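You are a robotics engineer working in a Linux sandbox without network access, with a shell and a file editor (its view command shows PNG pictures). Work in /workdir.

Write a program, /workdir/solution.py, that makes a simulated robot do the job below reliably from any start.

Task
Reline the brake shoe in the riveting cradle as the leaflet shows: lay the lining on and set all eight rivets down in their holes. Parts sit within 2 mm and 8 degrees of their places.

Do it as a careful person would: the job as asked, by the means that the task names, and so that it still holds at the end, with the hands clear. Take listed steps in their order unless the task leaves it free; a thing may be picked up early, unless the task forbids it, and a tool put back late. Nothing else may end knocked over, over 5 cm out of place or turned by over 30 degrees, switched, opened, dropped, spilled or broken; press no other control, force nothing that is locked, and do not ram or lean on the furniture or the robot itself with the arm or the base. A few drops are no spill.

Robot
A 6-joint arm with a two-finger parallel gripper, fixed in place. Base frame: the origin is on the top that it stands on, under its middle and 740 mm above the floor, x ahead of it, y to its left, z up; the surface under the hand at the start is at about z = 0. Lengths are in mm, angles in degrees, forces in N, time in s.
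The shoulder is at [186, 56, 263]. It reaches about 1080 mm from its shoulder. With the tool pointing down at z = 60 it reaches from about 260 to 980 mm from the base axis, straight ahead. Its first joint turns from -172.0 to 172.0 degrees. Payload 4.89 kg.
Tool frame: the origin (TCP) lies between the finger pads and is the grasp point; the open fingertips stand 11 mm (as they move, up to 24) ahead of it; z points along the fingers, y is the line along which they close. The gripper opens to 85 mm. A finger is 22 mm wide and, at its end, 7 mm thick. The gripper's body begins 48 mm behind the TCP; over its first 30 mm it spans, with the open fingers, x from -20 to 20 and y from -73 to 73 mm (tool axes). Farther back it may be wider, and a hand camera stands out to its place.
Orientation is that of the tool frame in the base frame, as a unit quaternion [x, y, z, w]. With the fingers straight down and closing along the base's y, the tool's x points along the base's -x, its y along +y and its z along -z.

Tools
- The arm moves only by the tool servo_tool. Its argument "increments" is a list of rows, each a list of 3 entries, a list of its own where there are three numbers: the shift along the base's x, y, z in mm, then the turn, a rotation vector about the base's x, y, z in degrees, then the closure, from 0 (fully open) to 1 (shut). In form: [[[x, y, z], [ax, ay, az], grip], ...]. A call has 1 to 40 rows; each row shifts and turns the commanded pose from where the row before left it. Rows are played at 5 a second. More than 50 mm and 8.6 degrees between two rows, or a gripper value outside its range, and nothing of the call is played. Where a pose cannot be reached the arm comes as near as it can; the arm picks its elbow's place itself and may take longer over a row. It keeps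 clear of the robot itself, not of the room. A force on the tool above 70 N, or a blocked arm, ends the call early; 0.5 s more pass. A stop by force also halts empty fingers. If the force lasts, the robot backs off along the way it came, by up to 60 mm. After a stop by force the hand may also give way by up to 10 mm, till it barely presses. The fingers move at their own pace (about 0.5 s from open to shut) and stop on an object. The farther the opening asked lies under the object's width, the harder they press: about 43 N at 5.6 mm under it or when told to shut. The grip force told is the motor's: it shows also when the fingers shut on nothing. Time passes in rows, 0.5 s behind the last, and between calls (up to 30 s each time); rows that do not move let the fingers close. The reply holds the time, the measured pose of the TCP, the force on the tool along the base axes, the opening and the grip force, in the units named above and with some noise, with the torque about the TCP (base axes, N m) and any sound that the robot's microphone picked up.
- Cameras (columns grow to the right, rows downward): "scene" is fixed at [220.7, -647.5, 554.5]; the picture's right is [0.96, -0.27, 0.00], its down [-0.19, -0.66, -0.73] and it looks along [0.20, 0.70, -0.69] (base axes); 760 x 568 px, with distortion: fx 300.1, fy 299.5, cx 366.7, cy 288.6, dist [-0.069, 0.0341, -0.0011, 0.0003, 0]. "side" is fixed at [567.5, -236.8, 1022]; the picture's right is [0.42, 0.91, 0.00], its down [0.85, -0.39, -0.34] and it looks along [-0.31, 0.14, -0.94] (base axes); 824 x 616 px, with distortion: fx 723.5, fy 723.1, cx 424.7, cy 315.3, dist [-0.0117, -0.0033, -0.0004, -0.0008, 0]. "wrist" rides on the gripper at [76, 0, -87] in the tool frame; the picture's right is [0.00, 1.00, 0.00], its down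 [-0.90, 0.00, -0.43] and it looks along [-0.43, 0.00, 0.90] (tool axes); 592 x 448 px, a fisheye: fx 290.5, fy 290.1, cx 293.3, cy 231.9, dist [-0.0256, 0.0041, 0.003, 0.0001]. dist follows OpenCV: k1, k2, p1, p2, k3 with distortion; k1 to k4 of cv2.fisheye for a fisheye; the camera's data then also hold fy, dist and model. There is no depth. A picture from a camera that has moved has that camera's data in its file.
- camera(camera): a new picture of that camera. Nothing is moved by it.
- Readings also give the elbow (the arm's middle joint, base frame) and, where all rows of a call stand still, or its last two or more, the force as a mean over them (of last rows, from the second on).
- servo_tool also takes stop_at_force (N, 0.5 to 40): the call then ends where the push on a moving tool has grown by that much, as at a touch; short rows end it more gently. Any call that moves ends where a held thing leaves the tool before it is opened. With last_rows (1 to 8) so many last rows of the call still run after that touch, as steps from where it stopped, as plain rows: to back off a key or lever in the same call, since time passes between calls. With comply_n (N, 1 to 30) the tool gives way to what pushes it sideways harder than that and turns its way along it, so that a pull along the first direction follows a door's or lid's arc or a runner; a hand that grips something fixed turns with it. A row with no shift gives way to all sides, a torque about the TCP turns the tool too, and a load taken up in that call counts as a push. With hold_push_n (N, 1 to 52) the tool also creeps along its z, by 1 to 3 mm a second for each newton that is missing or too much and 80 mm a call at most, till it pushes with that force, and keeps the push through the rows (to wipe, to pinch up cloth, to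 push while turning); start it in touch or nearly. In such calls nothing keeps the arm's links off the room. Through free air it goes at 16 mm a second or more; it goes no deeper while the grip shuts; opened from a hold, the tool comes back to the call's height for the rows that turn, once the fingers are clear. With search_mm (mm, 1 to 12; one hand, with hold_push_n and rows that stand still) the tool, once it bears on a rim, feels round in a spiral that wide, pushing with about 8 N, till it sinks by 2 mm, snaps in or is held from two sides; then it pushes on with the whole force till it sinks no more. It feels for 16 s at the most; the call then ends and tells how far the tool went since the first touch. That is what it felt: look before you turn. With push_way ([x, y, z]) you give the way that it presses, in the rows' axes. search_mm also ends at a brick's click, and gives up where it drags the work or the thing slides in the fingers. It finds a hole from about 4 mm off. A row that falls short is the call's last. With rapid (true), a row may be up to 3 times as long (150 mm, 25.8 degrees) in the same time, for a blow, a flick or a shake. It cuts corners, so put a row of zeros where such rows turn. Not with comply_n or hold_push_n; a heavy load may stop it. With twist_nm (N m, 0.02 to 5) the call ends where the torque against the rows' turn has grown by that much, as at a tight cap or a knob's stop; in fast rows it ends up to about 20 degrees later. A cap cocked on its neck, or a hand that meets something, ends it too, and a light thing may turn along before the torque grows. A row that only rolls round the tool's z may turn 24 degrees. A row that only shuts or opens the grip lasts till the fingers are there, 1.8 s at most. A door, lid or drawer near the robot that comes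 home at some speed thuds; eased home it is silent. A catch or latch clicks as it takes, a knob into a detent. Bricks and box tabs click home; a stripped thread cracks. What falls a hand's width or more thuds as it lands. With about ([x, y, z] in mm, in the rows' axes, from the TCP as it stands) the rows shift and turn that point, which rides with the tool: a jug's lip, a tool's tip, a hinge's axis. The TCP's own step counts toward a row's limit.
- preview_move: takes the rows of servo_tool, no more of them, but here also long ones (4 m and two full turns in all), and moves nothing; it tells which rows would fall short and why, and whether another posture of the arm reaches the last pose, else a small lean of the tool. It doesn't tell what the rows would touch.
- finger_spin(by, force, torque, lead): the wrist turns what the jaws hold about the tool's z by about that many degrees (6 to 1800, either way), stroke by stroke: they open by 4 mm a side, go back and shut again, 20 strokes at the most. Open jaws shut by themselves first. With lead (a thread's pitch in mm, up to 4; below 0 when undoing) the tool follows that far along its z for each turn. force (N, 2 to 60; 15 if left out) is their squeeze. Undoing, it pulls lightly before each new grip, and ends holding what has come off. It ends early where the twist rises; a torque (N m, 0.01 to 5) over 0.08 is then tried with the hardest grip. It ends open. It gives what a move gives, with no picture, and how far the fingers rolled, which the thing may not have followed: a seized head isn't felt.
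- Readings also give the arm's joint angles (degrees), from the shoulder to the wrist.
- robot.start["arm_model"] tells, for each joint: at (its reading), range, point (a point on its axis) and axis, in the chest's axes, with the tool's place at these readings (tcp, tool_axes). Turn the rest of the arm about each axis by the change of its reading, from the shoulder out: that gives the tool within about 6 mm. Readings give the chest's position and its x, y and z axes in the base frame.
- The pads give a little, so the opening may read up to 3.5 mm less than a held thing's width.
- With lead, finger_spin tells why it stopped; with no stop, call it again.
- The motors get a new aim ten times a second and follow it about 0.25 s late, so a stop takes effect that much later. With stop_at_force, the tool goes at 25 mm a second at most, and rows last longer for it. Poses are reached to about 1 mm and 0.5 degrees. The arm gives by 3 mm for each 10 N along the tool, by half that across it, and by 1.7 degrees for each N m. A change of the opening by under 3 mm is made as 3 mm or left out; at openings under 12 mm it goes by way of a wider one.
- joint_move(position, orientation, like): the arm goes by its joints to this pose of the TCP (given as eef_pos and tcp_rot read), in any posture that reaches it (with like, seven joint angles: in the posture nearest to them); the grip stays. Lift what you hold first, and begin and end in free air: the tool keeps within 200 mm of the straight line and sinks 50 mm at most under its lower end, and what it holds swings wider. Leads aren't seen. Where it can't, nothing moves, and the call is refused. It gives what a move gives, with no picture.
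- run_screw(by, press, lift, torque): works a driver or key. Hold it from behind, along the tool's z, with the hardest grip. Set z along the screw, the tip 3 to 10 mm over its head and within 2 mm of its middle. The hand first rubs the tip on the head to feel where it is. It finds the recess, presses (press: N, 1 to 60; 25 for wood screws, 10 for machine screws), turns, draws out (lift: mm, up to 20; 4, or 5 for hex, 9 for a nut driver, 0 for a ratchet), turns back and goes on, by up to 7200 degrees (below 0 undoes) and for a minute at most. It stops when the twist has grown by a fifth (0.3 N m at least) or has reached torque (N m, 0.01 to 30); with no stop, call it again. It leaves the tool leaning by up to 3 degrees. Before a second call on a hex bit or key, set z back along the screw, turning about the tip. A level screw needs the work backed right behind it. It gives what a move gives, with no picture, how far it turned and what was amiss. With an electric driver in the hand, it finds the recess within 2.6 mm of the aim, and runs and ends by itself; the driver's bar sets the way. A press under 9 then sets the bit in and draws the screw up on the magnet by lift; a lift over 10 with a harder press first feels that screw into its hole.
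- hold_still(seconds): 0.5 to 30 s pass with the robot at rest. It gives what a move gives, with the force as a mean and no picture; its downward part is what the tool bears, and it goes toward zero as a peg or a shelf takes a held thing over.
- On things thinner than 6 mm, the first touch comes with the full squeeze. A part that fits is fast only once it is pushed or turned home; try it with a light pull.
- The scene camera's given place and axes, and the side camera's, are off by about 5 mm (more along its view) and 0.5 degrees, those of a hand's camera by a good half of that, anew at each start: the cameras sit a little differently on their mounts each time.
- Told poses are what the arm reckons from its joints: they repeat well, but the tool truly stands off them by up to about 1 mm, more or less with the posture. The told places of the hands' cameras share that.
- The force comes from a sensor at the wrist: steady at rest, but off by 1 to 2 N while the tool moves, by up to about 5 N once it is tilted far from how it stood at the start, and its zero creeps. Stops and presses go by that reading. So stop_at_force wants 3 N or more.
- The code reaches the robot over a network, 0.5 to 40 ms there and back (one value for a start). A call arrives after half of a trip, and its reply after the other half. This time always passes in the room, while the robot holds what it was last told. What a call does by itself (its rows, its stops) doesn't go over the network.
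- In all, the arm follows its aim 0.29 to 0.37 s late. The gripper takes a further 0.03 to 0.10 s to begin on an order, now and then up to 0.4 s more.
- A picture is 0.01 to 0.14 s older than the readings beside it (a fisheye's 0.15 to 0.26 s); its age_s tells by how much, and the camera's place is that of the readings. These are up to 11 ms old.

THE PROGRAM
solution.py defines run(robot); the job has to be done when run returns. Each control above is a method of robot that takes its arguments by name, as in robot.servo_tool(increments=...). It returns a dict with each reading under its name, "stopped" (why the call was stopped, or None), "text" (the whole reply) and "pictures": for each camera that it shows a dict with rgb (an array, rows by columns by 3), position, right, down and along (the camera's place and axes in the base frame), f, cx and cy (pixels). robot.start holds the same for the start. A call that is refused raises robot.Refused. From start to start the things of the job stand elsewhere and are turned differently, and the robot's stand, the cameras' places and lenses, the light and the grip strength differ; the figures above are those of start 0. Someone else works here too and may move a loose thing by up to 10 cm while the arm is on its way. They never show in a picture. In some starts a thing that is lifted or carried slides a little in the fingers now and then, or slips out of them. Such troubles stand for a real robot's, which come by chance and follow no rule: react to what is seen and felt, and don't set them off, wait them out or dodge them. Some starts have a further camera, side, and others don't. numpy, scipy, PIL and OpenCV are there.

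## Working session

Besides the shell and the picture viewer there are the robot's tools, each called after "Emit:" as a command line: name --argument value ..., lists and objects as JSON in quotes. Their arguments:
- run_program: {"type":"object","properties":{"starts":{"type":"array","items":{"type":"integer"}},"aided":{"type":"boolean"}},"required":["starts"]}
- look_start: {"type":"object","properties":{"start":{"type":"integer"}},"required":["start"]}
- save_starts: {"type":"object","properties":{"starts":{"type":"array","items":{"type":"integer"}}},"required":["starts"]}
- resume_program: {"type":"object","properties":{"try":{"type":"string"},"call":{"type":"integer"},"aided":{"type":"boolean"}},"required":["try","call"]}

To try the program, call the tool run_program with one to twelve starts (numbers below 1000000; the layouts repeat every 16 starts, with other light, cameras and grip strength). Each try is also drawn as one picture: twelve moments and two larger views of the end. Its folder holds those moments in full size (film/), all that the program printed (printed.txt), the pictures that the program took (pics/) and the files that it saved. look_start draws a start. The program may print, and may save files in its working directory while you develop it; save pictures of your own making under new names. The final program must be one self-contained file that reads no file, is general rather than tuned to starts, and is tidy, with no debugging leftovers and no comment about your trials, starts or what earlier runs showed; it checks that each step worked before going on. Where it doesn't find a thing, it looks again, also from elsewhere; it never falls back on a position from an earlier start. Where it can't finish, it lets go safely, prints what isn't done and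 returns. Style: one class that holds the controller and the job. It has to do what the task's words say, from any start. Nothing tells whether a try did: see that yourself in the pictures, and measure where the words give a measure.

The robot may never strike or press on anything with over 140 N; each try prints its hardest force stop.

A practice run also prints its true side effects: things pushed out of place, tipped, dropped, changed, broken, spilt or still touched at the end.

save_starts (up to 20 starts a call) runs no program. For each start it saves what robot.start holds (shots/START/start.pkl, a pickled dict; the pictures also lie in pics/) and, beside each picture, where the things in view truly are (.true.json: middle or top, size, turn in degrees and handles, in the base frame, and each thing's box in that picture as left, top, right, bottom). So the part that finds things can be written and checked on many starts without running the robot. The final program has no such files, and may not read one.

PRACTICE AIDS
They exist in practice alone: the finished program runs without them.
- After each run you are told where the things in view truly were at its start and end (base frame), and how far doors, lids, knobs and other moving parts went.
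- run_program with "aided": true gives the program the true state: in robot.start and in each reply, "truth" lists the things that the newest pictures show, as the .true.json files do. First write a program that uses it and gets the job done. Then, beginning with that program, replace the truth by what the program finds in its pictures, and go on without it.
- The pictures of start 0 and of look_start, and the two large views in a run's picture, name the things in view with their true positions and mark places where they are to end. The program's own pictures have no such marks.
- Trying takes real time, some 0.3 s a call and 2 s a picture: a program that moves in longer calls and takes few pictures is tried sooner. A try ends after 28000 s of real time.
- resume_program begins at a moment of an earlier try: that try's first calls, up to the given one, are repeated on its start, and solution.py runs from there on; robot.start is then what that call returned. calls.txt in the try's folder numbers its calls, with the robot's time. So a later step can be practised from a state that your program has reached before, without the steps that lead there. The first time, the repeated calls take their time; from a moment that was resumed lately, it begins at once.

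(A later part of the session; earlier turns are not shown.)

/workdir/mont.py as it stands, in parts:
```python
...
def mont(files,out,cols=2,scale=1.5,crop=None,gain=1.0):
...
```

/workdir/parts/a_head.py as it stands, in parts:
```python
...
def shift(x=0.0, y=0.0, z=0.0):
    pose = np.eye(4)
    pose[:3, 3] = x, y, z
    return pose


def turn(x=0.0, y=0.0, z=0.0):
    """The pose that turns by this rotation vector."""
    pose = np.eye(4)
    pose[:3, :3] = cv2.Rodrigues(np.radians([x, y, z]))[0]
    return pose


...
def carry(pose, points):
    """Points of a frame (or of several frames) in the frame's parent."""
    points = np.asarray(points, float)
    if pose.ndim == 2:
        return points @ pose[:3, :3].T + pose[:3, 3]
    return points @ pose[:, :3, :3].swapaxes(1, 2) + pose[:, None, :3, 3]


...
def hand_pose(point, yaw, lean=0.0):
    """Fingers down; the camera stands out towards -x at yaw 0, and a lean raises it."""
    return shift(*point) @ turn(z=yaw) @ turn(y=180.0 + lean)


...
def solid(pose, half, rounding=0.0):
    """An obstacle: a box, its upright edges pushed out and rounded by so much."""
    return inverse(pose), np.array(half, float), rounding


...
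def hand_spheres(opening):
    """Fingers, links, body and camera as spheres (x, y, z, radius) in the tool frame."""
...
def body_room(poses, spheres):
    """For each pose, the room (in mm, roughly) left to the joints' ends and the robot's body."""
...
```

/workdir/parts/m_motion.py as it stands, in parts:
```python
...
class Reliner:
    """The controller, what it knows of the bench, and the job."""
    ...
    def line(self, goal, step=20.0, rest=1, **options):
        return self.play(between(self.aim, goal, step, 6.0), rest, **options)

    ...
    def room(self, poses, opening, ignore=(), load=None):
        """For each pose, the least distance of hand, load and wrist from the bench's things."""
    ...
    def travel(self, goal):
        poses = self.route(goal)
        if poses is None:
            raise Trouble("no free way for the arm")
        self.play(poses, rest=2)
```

View /workdir/v/a.png

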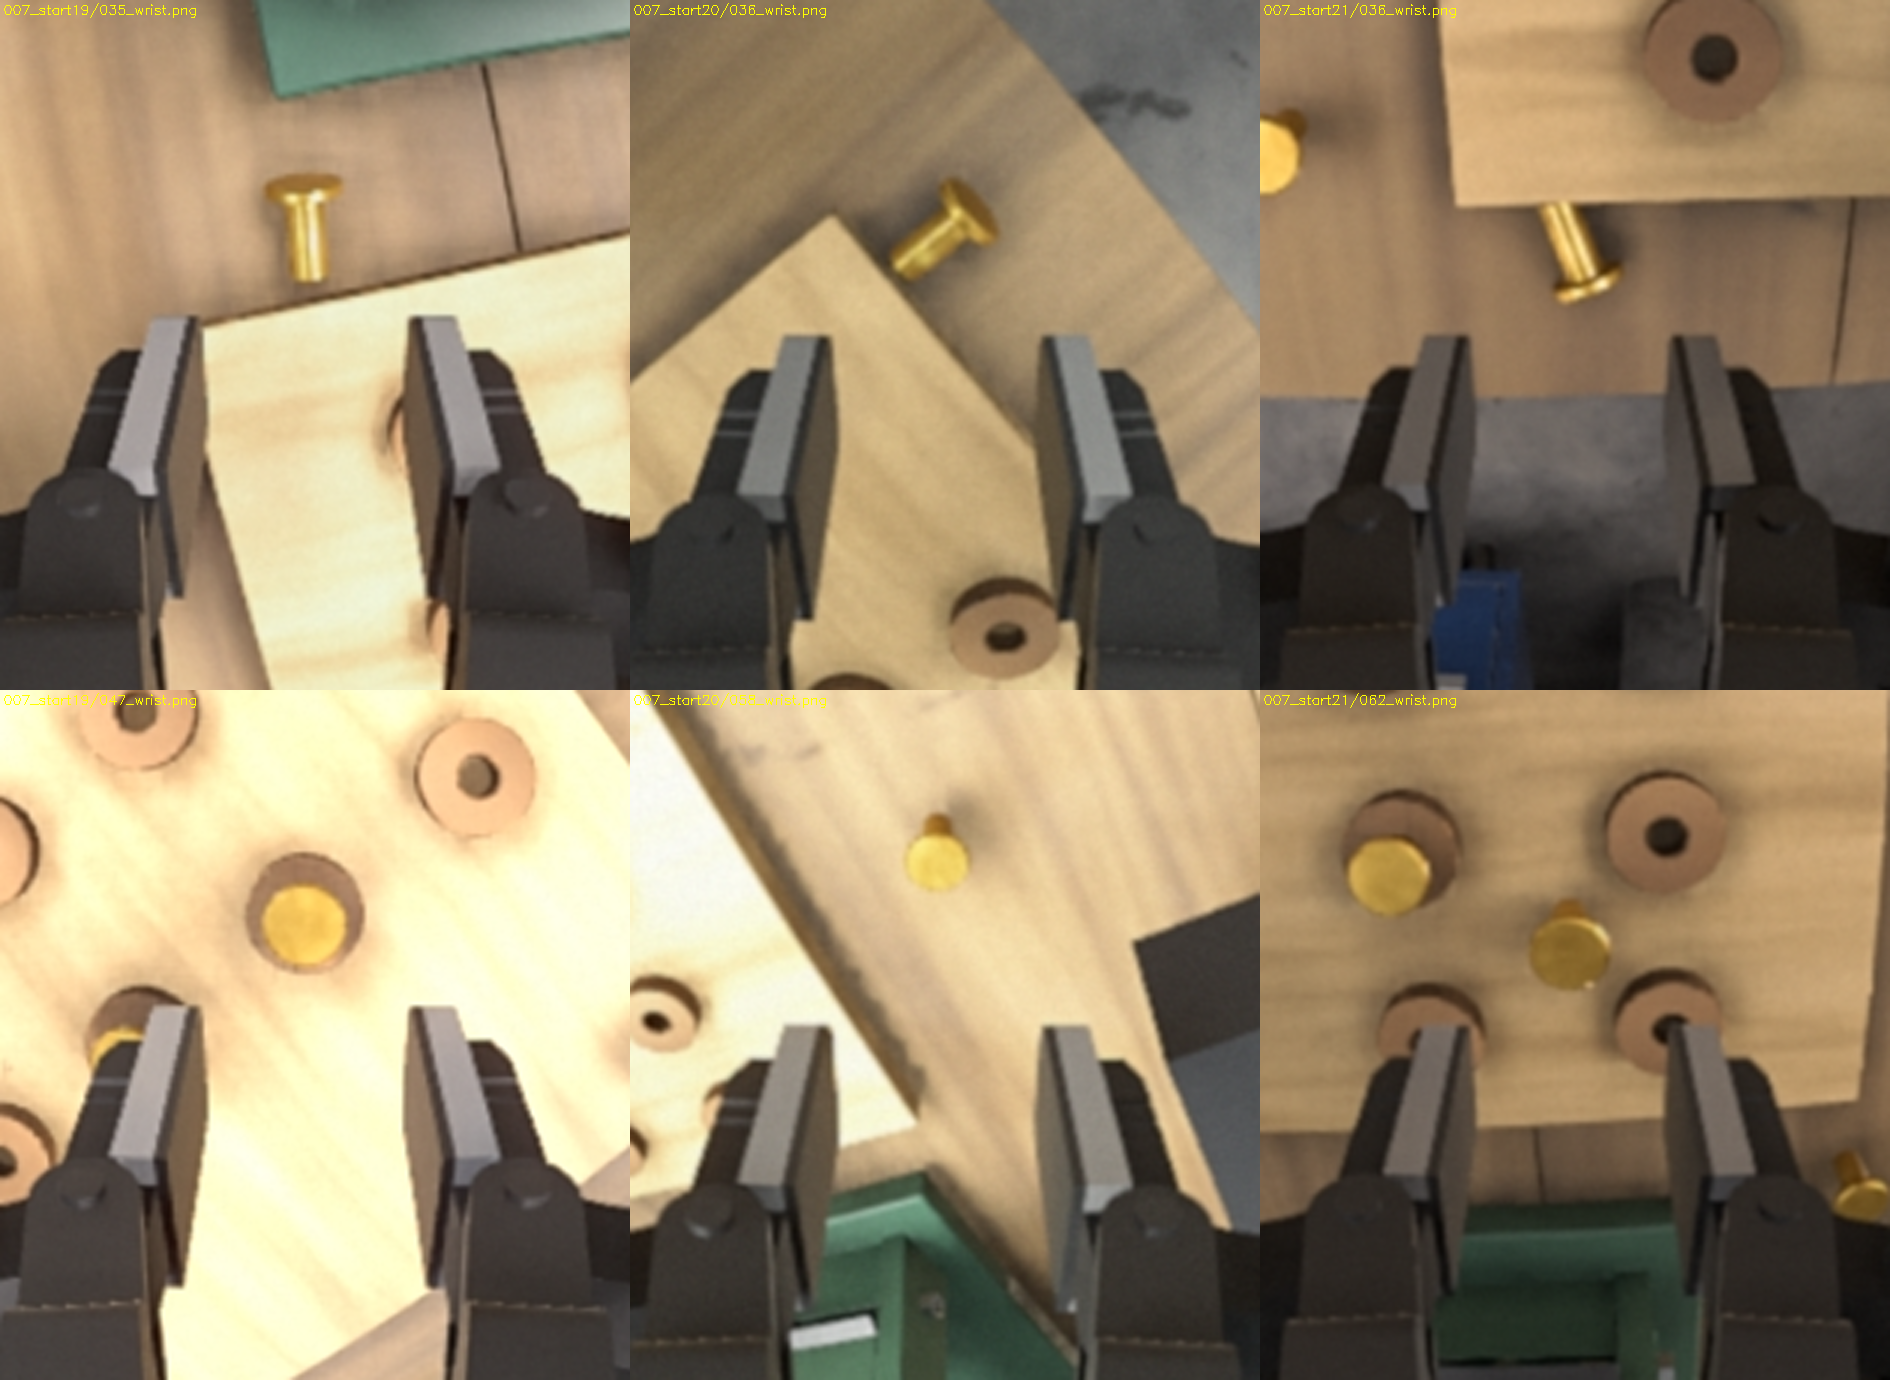

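```bash
cd /workdir && cat > solution.py <<'EOF'
exec(open('/workdir/parts/a_head.py').read()); exec(open('/workdir/parts/m_motion.py').read())
import pickle
def run(robot):
    a=Reliner(robot); log=[]; T={}
    log.append(('start',{k:v for k,v in a.reading.items() if k not in('pictures','truth')},robot.start['pictures']['wrist'],robot.start['truth']))
    def pic(n):
        r=robot.camera(camera='wrist'); p=r['pictures']['wrist']
        log.append((n,{k:v for k,v in a.reading.items() if k not in('pictures','truth')},p,r['truth']))
        for t in r['truth']: T[t['name'],tuple(t['centre'])]=t
    def go(G,n):
        try: a.travel(G); pic(n)
        except Trouble as e: print(n,e)
    def view(P,dist,yaw,n,off=0.0):
        best=None
        for dy in (0,20,-20,45,-45,90,-90,135,-135,180):
            for lean in (0,10,20,-10):
                G=hand_pose(P,yaw+dy,lean)@turn(y=off)@shift(z=-dist)@turn(y=-off)@shift(-76,0,87)
                if body_room(G[None],hand_spheres(a.opening))[0]>3 and a.room(G[None],a.opening)[0]>15:
                    c=abs(dy)/3+abs(lean)
                    if best is None or c<best[0]: best=(c,G)
        if best is None: print('noview',n,P)
        else: go(best[1],n)
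    a.line(shift(z=390-a.aim[2,3]+1)@a.aim,40)
    a.travel(hand_pose((400,0,380),0)); pic('over')
    get=lambda n:[t for k,t in T.items() if n in k[0]]
    c=get('cradle')[0]; C=shift(*c['centre'][:2],0)@turn(z=c['yaw']); yaw=c['yaw']+90
    a.obstacles={'c':[solid(C,(125,55,110))],'l':[solid(C@shift(0,260,0),(260,110,270))]}
    for u,g in ((-280,85),(-90,60),(90,40),(230,25),(370,85)):
        a.opening=g; view(carry(C,(u,-20,0)),340,yaw,'survey')
    a.opening=72
    l=get('new brake')[0]
    view(np.array(l['centre']),190,l['yaw'],'lining')
    view(carry(C,(0,0,97)),170,yaw,'cradle')
    rng=np.random.default_rng(int(abs(robot.start['eef_pos'][0])*10))
    rv=get('brass'); rv.sort(key=lambda t:-t['tilt']+rng.random())
    a.opening=30
    a.obstacles['l']=[solid(C@shift(0,290,0),(260,110,270))]
    for t in rv[:3]:
        for k in range(200):
            G=hand_pose(t['centre'],rng.uniform(-180,180),rng.choice([0,10,-10,15,20]))
            P=np.array([G@shift(z=-125),G@shift(z=-70)])
            if body_room(P,hand_spheres(30)).min()>3 and a.room(P,30).min()>12:
                go(P[0],'rivet'); go(P[1],'rivet'); break
    pickle.dump((log,list(T.values())),open('log.pkl','wb'))
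EOF
```

```text
(no output)
```

Emit:
run_program --starts '[16,17,18,22,23,24,25,26,28,29,30,43]' --aided true

```text
start 16: the program ran to its end; ended at 36 s after 37 calls; force stops 0; side effects: none; picture: runs/009_start16/film.png
truly, at the start (base frame, mm): new brake lining middle [286.0, 213.0, 32.0], turned -98.0 degrees; brass rivet middle [225.0, -30.0, 10.0], turned -107.0 degrees; brass rivet middle [396.0, -188.0, 10.0], turned 53.0 degrees; brass rivet middle [281.0, -229.0, 22.0], turned -98.0 degrees; brass rivet middle [348.0, -305.0, 22.0], turned -90.0 degrees; brass rivet middle [167.0, -301.0, 10.0], turned -59.0 degrees; brass rivet middle [348.0, -351.0, 22.0], turned -90.0 degrees; brass rivet middle [252.0, -377.0, 22.0], turned -80.0 degrees; brass rivet middle [427.0, -420.0, 22.0], turned 135.0 degrees; relining leaflet middle [571.0, -56.0, 133.0], turned -92.0 degrees; riveting cradle middle [310.0, -75.0, 49.0], turned -90.0 degrees; rivet board middle [343.0, -328.0, 10.0], turned -90.0 degrees
truly, at the end (base frame, mm): new brake lining middle [286.0, 213.0, 32.0], turned -98.0 degrees; brass rivet middle [225.0, -30.0, 10.0], turned -107.0 degrees; brass rivet middle [396.0, -188.0, 10.0], turned 53.0 degrees; brass rivet middle [281.0, -229.0, 22.0], turned -98.0 degrees; brass rivet middle [348.0, -305.0, 22.0], turned -90.0 degrees; brass rivet middle [167.0, -301.0, 10.0], turned -59.0 degrees; brass rivet middle [348.0, -351.0, 22.0], turned -90.0 degrees; brass rivet middle [252.0, -377.0, 22.0], turned -80.0 degrees; brass rivet middle [427.0, -420.0, 22.0], turned 135.0 degrees; rivet board middle [343.0, -328.0, 10.0], turned -90.0 degrees; riveting cradle middle [310.0, -75.0, 49.0],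 turned -90.0 degrees; relining leaflet middle [571.0, -56.0, 133.0], turned -92.0 degrees; pad kit board middle [230.0, -367.0, -289.0], turned -90.0 degrees

start 17: the program ran to its end; ended at 40 s after 43 calls; force stops 0; side effects: none; picture: runs/009_start17/film.png
truly, at the start (base frame, mm): new brake lining middle [305.0, 244.0, 32.0], turned -83.0 degrees; brass rivet middle [226.0, -244.0, 22.0], turned -47.0 degrees; brass rivet middle [419.0, 35.0, 10.0], turned -69.0 degrees; brass rivet middle [260.0, -400.0, 22.0], turned -161.0 degrees; brass rivet middle [330.0, -275.0, 22.0], turned -81.0 degrees; brass rivet middle [209.0, -93.0, 10.0], turned 3.0 degrees; brass rivet middle [337.0, -320.0, 22.0], turned -81.0 degrees; brass rivet middle [185.0, -226.0, 10.0], turned 51.0 degrees; brass rivet middle [375.0, -288.0, 22.0], turned -79.0 degrees; relining leaflet middle [569.0, -15.0, 133.0], turned -93.0 degrees; riveting cradle middle [310.0, -25.0, 49.0], turned -90.0 degrees; rivet board middle [329.0, -298.0, 10.0], turned -81.0 degrees
truly, at the end (base frame, mm): new brake lining middle [305.0, 244.0, 32.0], turned -83.0 degrees; brass rivet middle [226.0, -244.0, 22.0], turned -47.0 degrees; brass rivet middle [419.0, 35.0, 10.0], turned -69.0 degrees; brass rivet middle [260.0, -400.0, 22.0], turned -161.0 degrees; brass rivet middle [330.0, -275.0, 22.0], turned -81.0 degrees; brass rivet middle [209.0, -93.0, 10.0], turned 3.0 degrees; brass rivet middle [337.0, -320.0, 22.0], turned -81.0 degrees; brass rivet middle [185.0, -226.0, 10.0], turned 51.0 degrees; brass rivet middle [375.0, -288.0, 22.0], turned -79.0 degrees; rivet board middle [329.0, -298.0, 10.0], turned -81.0 degrees; riveting cradle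 middle [310.0, -25.0, 49.0], turned -90.0 degrees; relining leaflet middle [569.0, -15.0, 133.0], turned -93.0 degrees

start 18: the program ran to its end; ended at 38 s after 43 calls; force stops 0; side effects: none; picture: runs/009_start18/film.png
truly, at the start (base frame, mm): new brake lining middle [301.0, 198.0, 32.0], turned -88.0 degrees; brass rivet middle [212.0, -173.0, 10.0], turned -42.0 degrees; brass rivet middle [419.0, -26.0, 10.0], turned -26.0 degrees; brass rivet middle [169.0, -348.0, 10.0], turned -131.0 degrees; brass rivet middle [328.0, -327.0, 22.0], turned -86.0 degrees; brass rivet middle [259.0, -469.0, 10.0], turned -105.0 degrees; brass rivet middle [332.0, -373.0, 22.0], turned -86.0 degrees; brass rivet middle [238.0, -395.0, 22.0], turned 20.0 degrees; brass rivet middle [393.0, -188.0, 10.0], turned -117.0 degrees; relining leaflet middle [560.0, -48.0, 133.0], turned -90.0 degrees; riveting cradle middle [310.0, -75.0, 49.0], turned -90.0 degrees; lining board middle [321.0, 199.0, 6.0], turned -88.0 degrees
truly, at the end (base frame, mm): new brake lining middle [301.0, 198.0, 32.0], turned -88.0 degrees; brass rivet middle [212.0, -173.0, 10.0], turned -42.0 degrees; brass rivet middle [419.0, -26.0, 10.0], turned -26.0 degrees; brass rivet middle [169.0, -348.0, 10.0], turned -131.0 degrees; brass rivet middle [328.0, -327.0, 22.0], turned -86.0 degrees; brass rivet middle [259.0, -469.0, 10.0], turned -105.0 degrees; brass rivet middle [332.0, -373.0, 22.0], turned -86.0 degrees; brass rivet middle [238.0, -395.0, 22.0], turned 20.0 degrees; brass rivet middle [393.0, -188.0, 10.0], turned -117.0 degrees; rivet board middle [325.0, -350.0, 10.0], turned -86.0 degrees; riveting cradle middle [310.0, -75.0, 49.0],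 turned -90.0 degrees

start 22: the program ran to its end; ended at 49 s after 45 calls; force stops 0; side effects: none; picture: runs/009_start22/film.png
truly, at the start (base frame, mm): new brake lining middle [299.0, 197.0, 32.0], turned -90.0 degrees; brass rivet middle [224.0, -109.0, 10.0], turned 146.0 degrees; brass rivet middle [406.0, -443.0, 10.0], turned -170.0 degrees; brass rivet middle [210.0, -212.0, 10.0], turned 100.0 degrees; brass rivet middle [320.0, -312.0, 22.0], turned -90.0 degrees; brass rivet middle [304.0, -230.0, 10.0], turned -151.0 degrees; brass rivet middle [320.0, -358.0, 22.0], turned -90.0 degrees; brass rivet middle [303.0, -430.0, 22.0], turned -108.0 degrees; brass rivet middle [404.0, -158.0, 10.0], turned 147.0 degrees; relining leaflet middle [570.0, -42.0, 133.0], turned -93.0 degrees; lining board middle [319.0, 197.0, 6.0], turned -90.0 degrees; riveting cradle middle [310.0, -75.0, 49.0], turned -90.0 degrees
truly, at the end (base frame, mm): new brake lining middle [299.0, 197.0, 32.0], turned -90.0 degrees; brass rivet middle [224.0, -109.0, 10.0], turned 146.0 degrees; brass rivet middle [406.0, -443.0, 10.0], turned -170.0 degrees; brass rivet middle [210.0, -212.0, 10.0], turned 100.0 degrees; brass rivet middle [320.0, -312.0, 22.0], turned -90.0 degrees; brass rivet middle [304.0, -230.0, 10.0], turned -151.0 degrees; brass rivet middle [320.0, -358.0, 22.0], turned -90.0 degrees; brass rivet middle [303.0, -430.0, 22.0], turned -108.0 degrees; brass rivet middle [404.0, -158.0, 10.0], turned 147.0 degrees; riveting cradle middle [310.0, -75.0, 49.0], turned -90.0 degrees; relining leaflet middle [570.0, -42.0, 133.0], turned -93.0 degrees; rivet board middle [315.0, -335.0, 10.0], turned -90.0 degrees; lining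 board middle [319.0, 197.0, 6.0], turned -90.0 degrees

start 23: the program ran to its end; ended at 40 s after 43 calls; force stops 0; side effects: none; picture: runs/009_start23/film.png
truly, at the start (base frame, mm): new brake lining middle [295.0, 285.0, 32.0], turned -90.0 degrees; brass rivet middle [272.0, -127.0, 10.0], turned 100.0 degrees; brass rivet middle [400.0, -289.0, 22.0], turned 124.0 degrees; brass rivet middle [225.0, -319.0, 22.0], turned 106.0 degrees; brass rivet middle [320.0, -212.0, 22.0], turned -90.0 degrees; brass rivet middle [192.0, -290.0, 10.0], turned 15.0 degrees; brass rivet middle [320.0, -258.0, 22.0], turned -90.0 degrees; brass rivet middle [217.0, -216.0, 22.0], turned -145.0 degrees; brass rivet middle [394.0, -18.0, 10.0], turned 151.0 degrees; relining leaflet middle [557.0, 12.0, 133.0], turned -84.0 degrees; riveting cradle middle [310.0, 25.0, 49.0], turned -90.0 degrees
truly, at the end (base frame, mm): new brake lining middle [295.0, 285.0, 32.0], turned -90.0 degrees; brass rivet middle [272.0, -127.0, 10.0], turned 100.0 degrees; brass rivet middle [400.0, -289.0, 22.0], turned 124.0 degrees; brass rivet middle [225.0, -319.0, 22.0], turned 106.0 degrees; brass rivet middle [320.0, -212.0, 22.0], turned -90.0 degrees; brass rivet middle [192.0, -290.0, 10.0], turned 15.0 degrees; brass rivet middle [320.0, -258.0, 22.0], turned -90.0 degrees; brass rivet middle [217.0, -216.0, 22.0], turned -145.0 degrees; brass rivet middle [394.0, -18.0, 10.0], turned 151.0 degrees; rivet board middle [315.0, -235.0, 10.0], turned -90.0 degrees; riveting cradle middle [310.0, 25.0, 49.0], turned -90.0 degrees; pad kit board middle [230.0, -267.0, -289.0], turned -90.0 degrees

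start 24: the program ran to its end; ended at 38 s after 43 calls; force stops 0; side effects: none; picture: runs/009_start24/film.png
truly, at the start (base frame, mm): new brake lining middle [300.0, 189.0, 32.0], turned -95.0 degrees; brass rivet middle [202.0, -404.0, 6.0], turned -90.0 degrees; brass rivet middle [341.0, -240.0, 22.0], turned 78.0 degrees; brass rivet middle [239.0, -457.0, 10.0], turned -71.0 degrees; brass rivet middle [320.0, -312.0, 22.0], turned -90.0 degrees; brass rivet middle [192.0, -454.0, 10.0], turned -143.0 degrees; brass rivet middle [320.0, -358.0, 22.0], turned -90.0 degrees; brass rivet middle [299.0, -466.0, 10.0], turned 95.0 degrees; brass rivet middle [391.0, -229.0, 10.0], turned 128.0 degrees; relining leaflet middle [563.0, -41.0, 133.0], turned -93.0 degrees; riveting cradle middle [310.0, -75.0, 49.0], turned -90.0 degrees
truly, at the end (base frame, mm): new brake lining middle [300.0, 189.0, 32.0], turned -95.0 degrees; brass rivet middle [202.0, -404.0, 6.0], turned -90.0 degrees; brass rivet middle [341.0, -240.0, 22.0], turned 78.0 degrees; brass rivet middle [239.0, -457.0, 10.0], turned -71.0 degrees; brass rivet middle [320.0, -312.0, 22.0], turned -90.0 degrees; brass rivet middle [192.0, -454.0, 10.0], turned -143.0 degrees; brass rivet middle [320.0, -358.0, 22.0], turned -90.0 degrees; brass rivet middle [299.0, -466.0, 10.0], turned 95.0 degrees; brass rivet middle [391.0, -229.0, 10.0], turned 128.0 degrees; rivet board middle [315.0, -335.0, 10.0], turned -90.0 degrees; riveting cradle middle [310.0, -75.0, 49.0], turned -90.0 degrees; relining leaflet middle [563.0, -41.0, 133.0], turned -93.0 degrees; pad kit board middle [230.0, -367.0, -289.0], turned -90.0 degrees

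start 25: the program ran to its end; ended at 44 s after 43 calls; force stops 0; side effects: none; picture: runs/009_start25/film.png
truly, at the start (base frame, mm): new brake lining middle [291.0, 202.0, 32.0], turned -90.0 degrees; brass rivet middle [205.0, -391.0, 6.0], turned 109.0 degrees; brass rivet middle [379.0, -256.0, 22.0], turned 47.0 degrees; brass rivet middle [296.0, -412.0, 22.0], turned 161.0 degrees; brass rivet middle [313.0, -319.0, 22.0], turned -81.0 degrees; brass rivet middle [215.0, -199.0, 10.0], turned 29.0 degrees; brass rivet middle [321.0, -364.0, 22.0], turned -81.0 degrees; brass rivet middle [211.0, -89.0, 10.0], turned -59.0 degrees; brass rivet middle [402.0, -333.0, 22.0], turned -132.0 degrees; rivet board middle [312.0, -343.0, 10.0], turned -81.0 degrees
truly, at the end (base frame, mm): new brake lining middle [291.0, 202.0, 32.0], turned -90.0 degrees; brass rivet middle [205.0, -391.0, 6.0], turned 109.0 degrees; brass rivet middle [379.0, -256.0, 22.0], turned 47.0 degrees; brass rivet middle [296.0, -412.0, 22.0], turned 161.0 degrees; brass rivet middle [313.0, -319.0, 22.0], turned -81.0 degrees; brass rivet middle [215.0, -199.0, 10.0], turned 29.0 degrees; brass rivet middle [321.0, -364.0, 22.0], turned -81.0 degrees; brass rivet middle [211.0, -89.0, 10.0], turned -59.0 degrees; brass rivet middle [402.0, -333.0, 22.0], turned -132.0 degrees; rivet board middle [312.0, -343.0, 10.0], turned -81.0 degrees; riveting cradle middle [310.0, -75.0, 49.0], turned -90.0 degrees; relining leaflet middle [556.0, -38.0, 133.0], turned -93.0 degrees; pad kit board middle [230.0, -367.0, -289.0], turned -90.0 degrees

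start 26: the program ran to its end; ended at 33 s after 37 calls; force stops 0; side effects: none; picture: runs/009_start26/film.png
truly, at the start (base frame, mm): new brake lining middle [299.0, 195.0, 32.0], turned -99.0 degrees; brass rivet middle [304.0, -232.0, 10.0], turned -24.0 degrees; brass rivet middle [412.0, -146.0, 10.0], turned -179.0 degrees; brass rivet middle [202.0, -478.0, 10.0], turned 174.0 degrees; brass rivet middle [340.0, -317.0, 22.0], turned -87.0 degrees; brass rivet middle [180.0, -394.0, 10.0], turned -39.0 degrees; brass rivet middle [342.0, -363.0, 22.0], turned -87.0 degrees; brass rivet middle [232.0, -179.0, 10.0], turned -124.0 degrees; brass rivet middle [373.0, -444.0, 10.0], turned -180.0 degrees; relining leaflet middle [572.0, -101.0, 133.0], turned -90.0 degrees; riveting cradle middle [310.0, -75.0, 49.0], turned -90.0 degrees
truly, at the end (base frame, mm): new brake lining middle [299.0, 195.0, 32.0], turned -99.0 degrees; brass rivet middle [304.0, -232.0, 10.0], turned -24.0 degrees; brass rivet middle [412.0, -146.0, 10.0], turned -179.0 degrees; brass rivet middle [202.0, -478.0, 10.0], turned 174.0 degrees; brass rivet middle [340.0, -317.0, 22.0], turned -87.0 degrees; brass rivet middle [180.0, -394.0, 10.0], turned -39.0 degrees; brass rivet middle [342.0, -363.0, 22.0], turned -87.0 degrees; brass rivet middle [232.0, -179.0, 10.0], turned -124.0 degrees; brass rivet middle [373.0, -444.0, 10.0], turned -180.0 degrees; rivet board middle [336.0, -340.0, 10.0], turned -87.0 degrees; riveting cradle middle [310.0, -75.0, 49.0], turned -90.0 degrees

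start 28: the program ran to its end; ended at 39 s after 43 calls; force stops 0; side effects: none; picture: runs/009_start28/film.png
truly, at the start (base frame, mm): new brake lining middle [295.0, 185.0, 32.0], turned -90.0 degrees; brass rivet middle [179.0, -344.0, 10.0], turned 88.0 degrees; brass rivet middle [391.0, -350.0, 22.0], turned 92.0 degrees; brass rivet middle [198.0, -278.0, 10.0], turned -95.0 degrees; brass rivet middle [353.0, -326.0, 22.0], turned -89.0 degrees; brass rivet middle [197.0, -477.0, 10.0], turned -113.0 degrees; brass rivet middle [354.0, -372.0, 22.0], turned -89.0 degrees; brass rivet middle [265.0, -277.0, 22.0], turned -92.0 degrees; brass rivet middle [429.0, -300.0, 22.0], turned -13.0 degrees; relining leaflet middle [582.0, -84.0, 133.0], turned -90.0 degrees; riveting cradle middle [310.0, -75.0, 49.0], turned -90.0 degrees; rivet board middle [348.0, -350.0, 10.0], turned -89.0 degrees
truly, at the end (base frame, mm): new brake lining middle [295.0, 185.0, 32.0], turned -90.0 degrees; brass rivet middle [179.0, -344.0, 10.0], turned 88.0 degrees; brass rivet middle [391.0, -350.0, 22.0], turned 92.0 degrees; brass rivet middle [198.0, -278.0, 10.0], turned -95.0 degrees; brass rivet middle [353.0, -326.0, 22.0], turned -89.0 degrees; brass rivet middle [197.0, -477.0, 10.0], turned -113.0 degrees; brass rivet middle [354.0, -372.0, 22.0], turned -89.0 degrees; brass rivet middle [265.0, -277.0, 22.0], turned -92.0 degrees; brass rivet middle [429.0, -300.0, 22.0], turned -13.0 degrees; rivet board middle [348.0, -350.0, 10.0], turned -89.0 degrees; riveting cradle middle [310.0, -75.0, 49.0], turned -90.0 degrees; relining leaflet middle [582.0, -84.0, 133.0], turned -90.0 degrees

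start 29: the program ran to its end; ended at 33 s after 37 calls; force stops 0; side effects: none; picture: runs/009_start29/film.png
truly, at the start (base frame, mm): new brake lining middle [289.0, 286.0, 32.0], turned -88.0 degrees; brass rivet middle [233.0, -239.0, 22.0], turned -115.0 degrees; brass rivet middle [399.0, -71.0, 10.0], turned 23.0 degrees; brass rivet middle [189.0, -294.0, 10.0], turned -157.0 degrees; brass rivet middle [320.0, -212.0, 22.0], turned -90.0 degrees; brass rivet middle [225.0, -106.0, 10.0], turned 38.0 degrees; brass rivet middle [320.0, -258.0, 22.0], turned -90.0 degrees; brass rivet middle [213.0, -33.0, 10.0], turned -143.0 degrees; brass rivet middle [357.0, -378.0, 10.0], turned 98.0 degrees; relining leaflet middle [575.0, 21.0, 133.0], turned -91.0 degrees; riveting cradle middle [310.0, 25.0, 49.0], turned -90.0 degrees; rivet board middle [315.0, -235.0, 10.0], turned -90.0 degrees
truly, at the end (base frame, mm): new brake lining middle [289.0, 286.0, 32.0], turned -88.0 degrees; brass rivet middle [233.0, -239.0, 22.0], turned -115.0 degrees; brass rivet middle [399.0, -71.0, 10.0], turned 23.0 degrees; brass rivet middle [189.0, -294.0, 10.0], turned -157.0 degrees; brass rivet middle [320.0, -212.0, 22.0], turned -90.0 degrees; brass rivet middle [225.0, -106.0, 10.0], turned 38.0 degrees; brass rivet middle [320.0, -258.0, 22.0], turned -90.0 degrees; brass rivet middle [213.0, -33.0, 10.0], turned -143.0 degrees; brass rivet middle [357.0, -378.0, 10.0], turned 98.0 degrees; rivet board middle [315.0, -235.0, 10.0], turned -90.0 degrees; riveting cradle middle [310.0, 25.0, 49.0], turned -90.0 degrees; relining leaflet middle [575.0, 21.0, 133.0], turned -91.0 degrees; pad kit board middle [230.0, -267.0, -289.0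], turned -90.0 degrees

start 30: the program ran to its end; ended at 43 s after 43 calls; force stops 0; side effects: none; picture: runs/009_start30/film.png
truly, at the start (base frame, mm): new brake lining middle [305.0, 297.0, 32.0], turned -93.0 degrees; brass rivet middle [227.0, -44.0, 10.0], turned -122.0 degrees; brass rivet middle [399.0, -30.0, 10.0], turned -152.0 degrees; brass rivet middle [266.0, -126.0, 10.0], turned 65.0 degrees; brass rivet middle [331.0, -224.0, 22.0], turned -99.0 degrees; brass rivet middle [213.0, -327.0, 22.0], turned -169.0 degrees; brass rivet middle [324.0, -270.0, 22.0], turned -99.0 degrees; brass rivet middle [254.0, -217.0, 22.0], turned 172.0 degrees; brass rivet middle [360.0, -274.0, 22.0], turned -25.0 degrees; relining leaflet middle [569.0, 38.0, 133.0], turned -93.0 degrees; lining board middle [325.0, 296.0, 6.0], turned -93.0 degrees; riveting cradle middle [310.0, 25.0, 49.0], turned -90.0 degrees
truly, at the end (base frame, mm): new brake lining middle [305.0, 297.0, 32.0], turned -93.0 degrees; brass rivet middle [227.0, -44.0, 10.0], turned -122.0 degrees; brass rivet middle [399.0, -30.0, 10.0], turned -152.0 degrees; brass rivet middle [266.0, -126.0, 10.0], turned 65.0 degrees; brass rivet middle [331.0, -224.0, 22.0], turned -99.0 degrees; brass rivet middle [213.0, -327.0, 22.0], turned -169.0 degrees; brass rivet middle [324.0, -270.0, 22.0], turned -99.0 degrees; brass rivet middle [254.0, -217.0, 22.0], turned 172.0 degrees; brass rivet middle [360.0, -274.0, 22.0], turned -25.0 degrees; rivet board middle [322.0, -246.0, 10.0], turned -99.0 degrees; riveting cradle middle [310.0, 25.0, 49.0], turned -90.0 degrees

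start 43: the program ran to its end; ended at 39 s after 37 calls; force stops 0; side effects: none; picture: runs/009_start43/film.png
truly, at the start (base frame, mm): new brake lining middle [53.0, 356.0, 32.0], turned -45.0 degrees; brass rivet middle [195.0, 109.0, 10.0], turned 122.0 degrees; brass rivet middle [576.0, -66.0, 10.0], turned 143.0 degrees; brass rivet middle [532.0, -102.0, 22.0], turned -16.0 degrees; brass rivet middle [474.0, 14.0, 22.0], turned -41.0 degrees; brass rivet middle [433.0, -72.0, 22.0], turned -133.0 degrees; brass rivet middle [508.0, -16.0, 22.0], turned -41.0 degrees; brass rivet middle [460.0, -124.0, 10.0], turned -52.0 degrees; brass rivet middle [505.0, 111.0, 22.0], turned -52.0 degrees; rivet board middle [488.0, -4.0, 10.0], turned -41.0 degrees
truly, at the end (base frame, mm): new brake lining middle [53.0, 356.0, 32.0], turned -45.0 degrees; brass rivet middle [195.0, 109.0, 10.0], turned 122.0 degrees; brass rivet middle [576.0, -66.0, 10.0], turned 143.0 degrees; brass rivet middle [532.0, -102.0, 22.0], turned -16.0 degrees; brass rivet middle [474.0, 14.0, 22.0], turned -41.0 degrees; brass rivet middle [433.0, -72.0, 22.0], turned -133.0 degrees; brass rivet middle [508.0, -16.0, 22.0], turned -41.0 degrees; brass rivet middle [460.0, -124.0, 10.0], turned -52.0 degrees; brass rivet middle [505.0, 111.0, 22.0], turned -52.0 degrees; rivet board middle [488.0, -4.0, 10.0], turned -41.0 degrees; riveting cradle middle [272.0, 166.0, 49.0], turned -45.0 degrees
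```

```bash
cd /workdir && cat > data.py <<'EOF'
import pickle,glob,json,numpy as np
def runs():
    out={}
    for f in sorted(glob.glob('/workdir/runs/00[79]_start*/log.pkl')):
        s=int(f.split('start')[1].split('/')[0]); out[s]=f
    return out
def load(s): return pickle.load(open(runs()[s],'rb'))
EOF
python3 - <<'EOF'
from data import *; from mont import mont; import cv2
ims=[]
for s in sorted(runs()):
    log,T=load(s); p=[l for l in log if l[0]=='over'][0][2]; im=p['rgb'][...,::-1].copy(); cv2.putText(im,str(s),(5,25),0,.8,(0,255,255),2); ims.append(im[:330])
mont(ims,'v/a.png',3,1.0)
EOF
```

```text
(no output)
```

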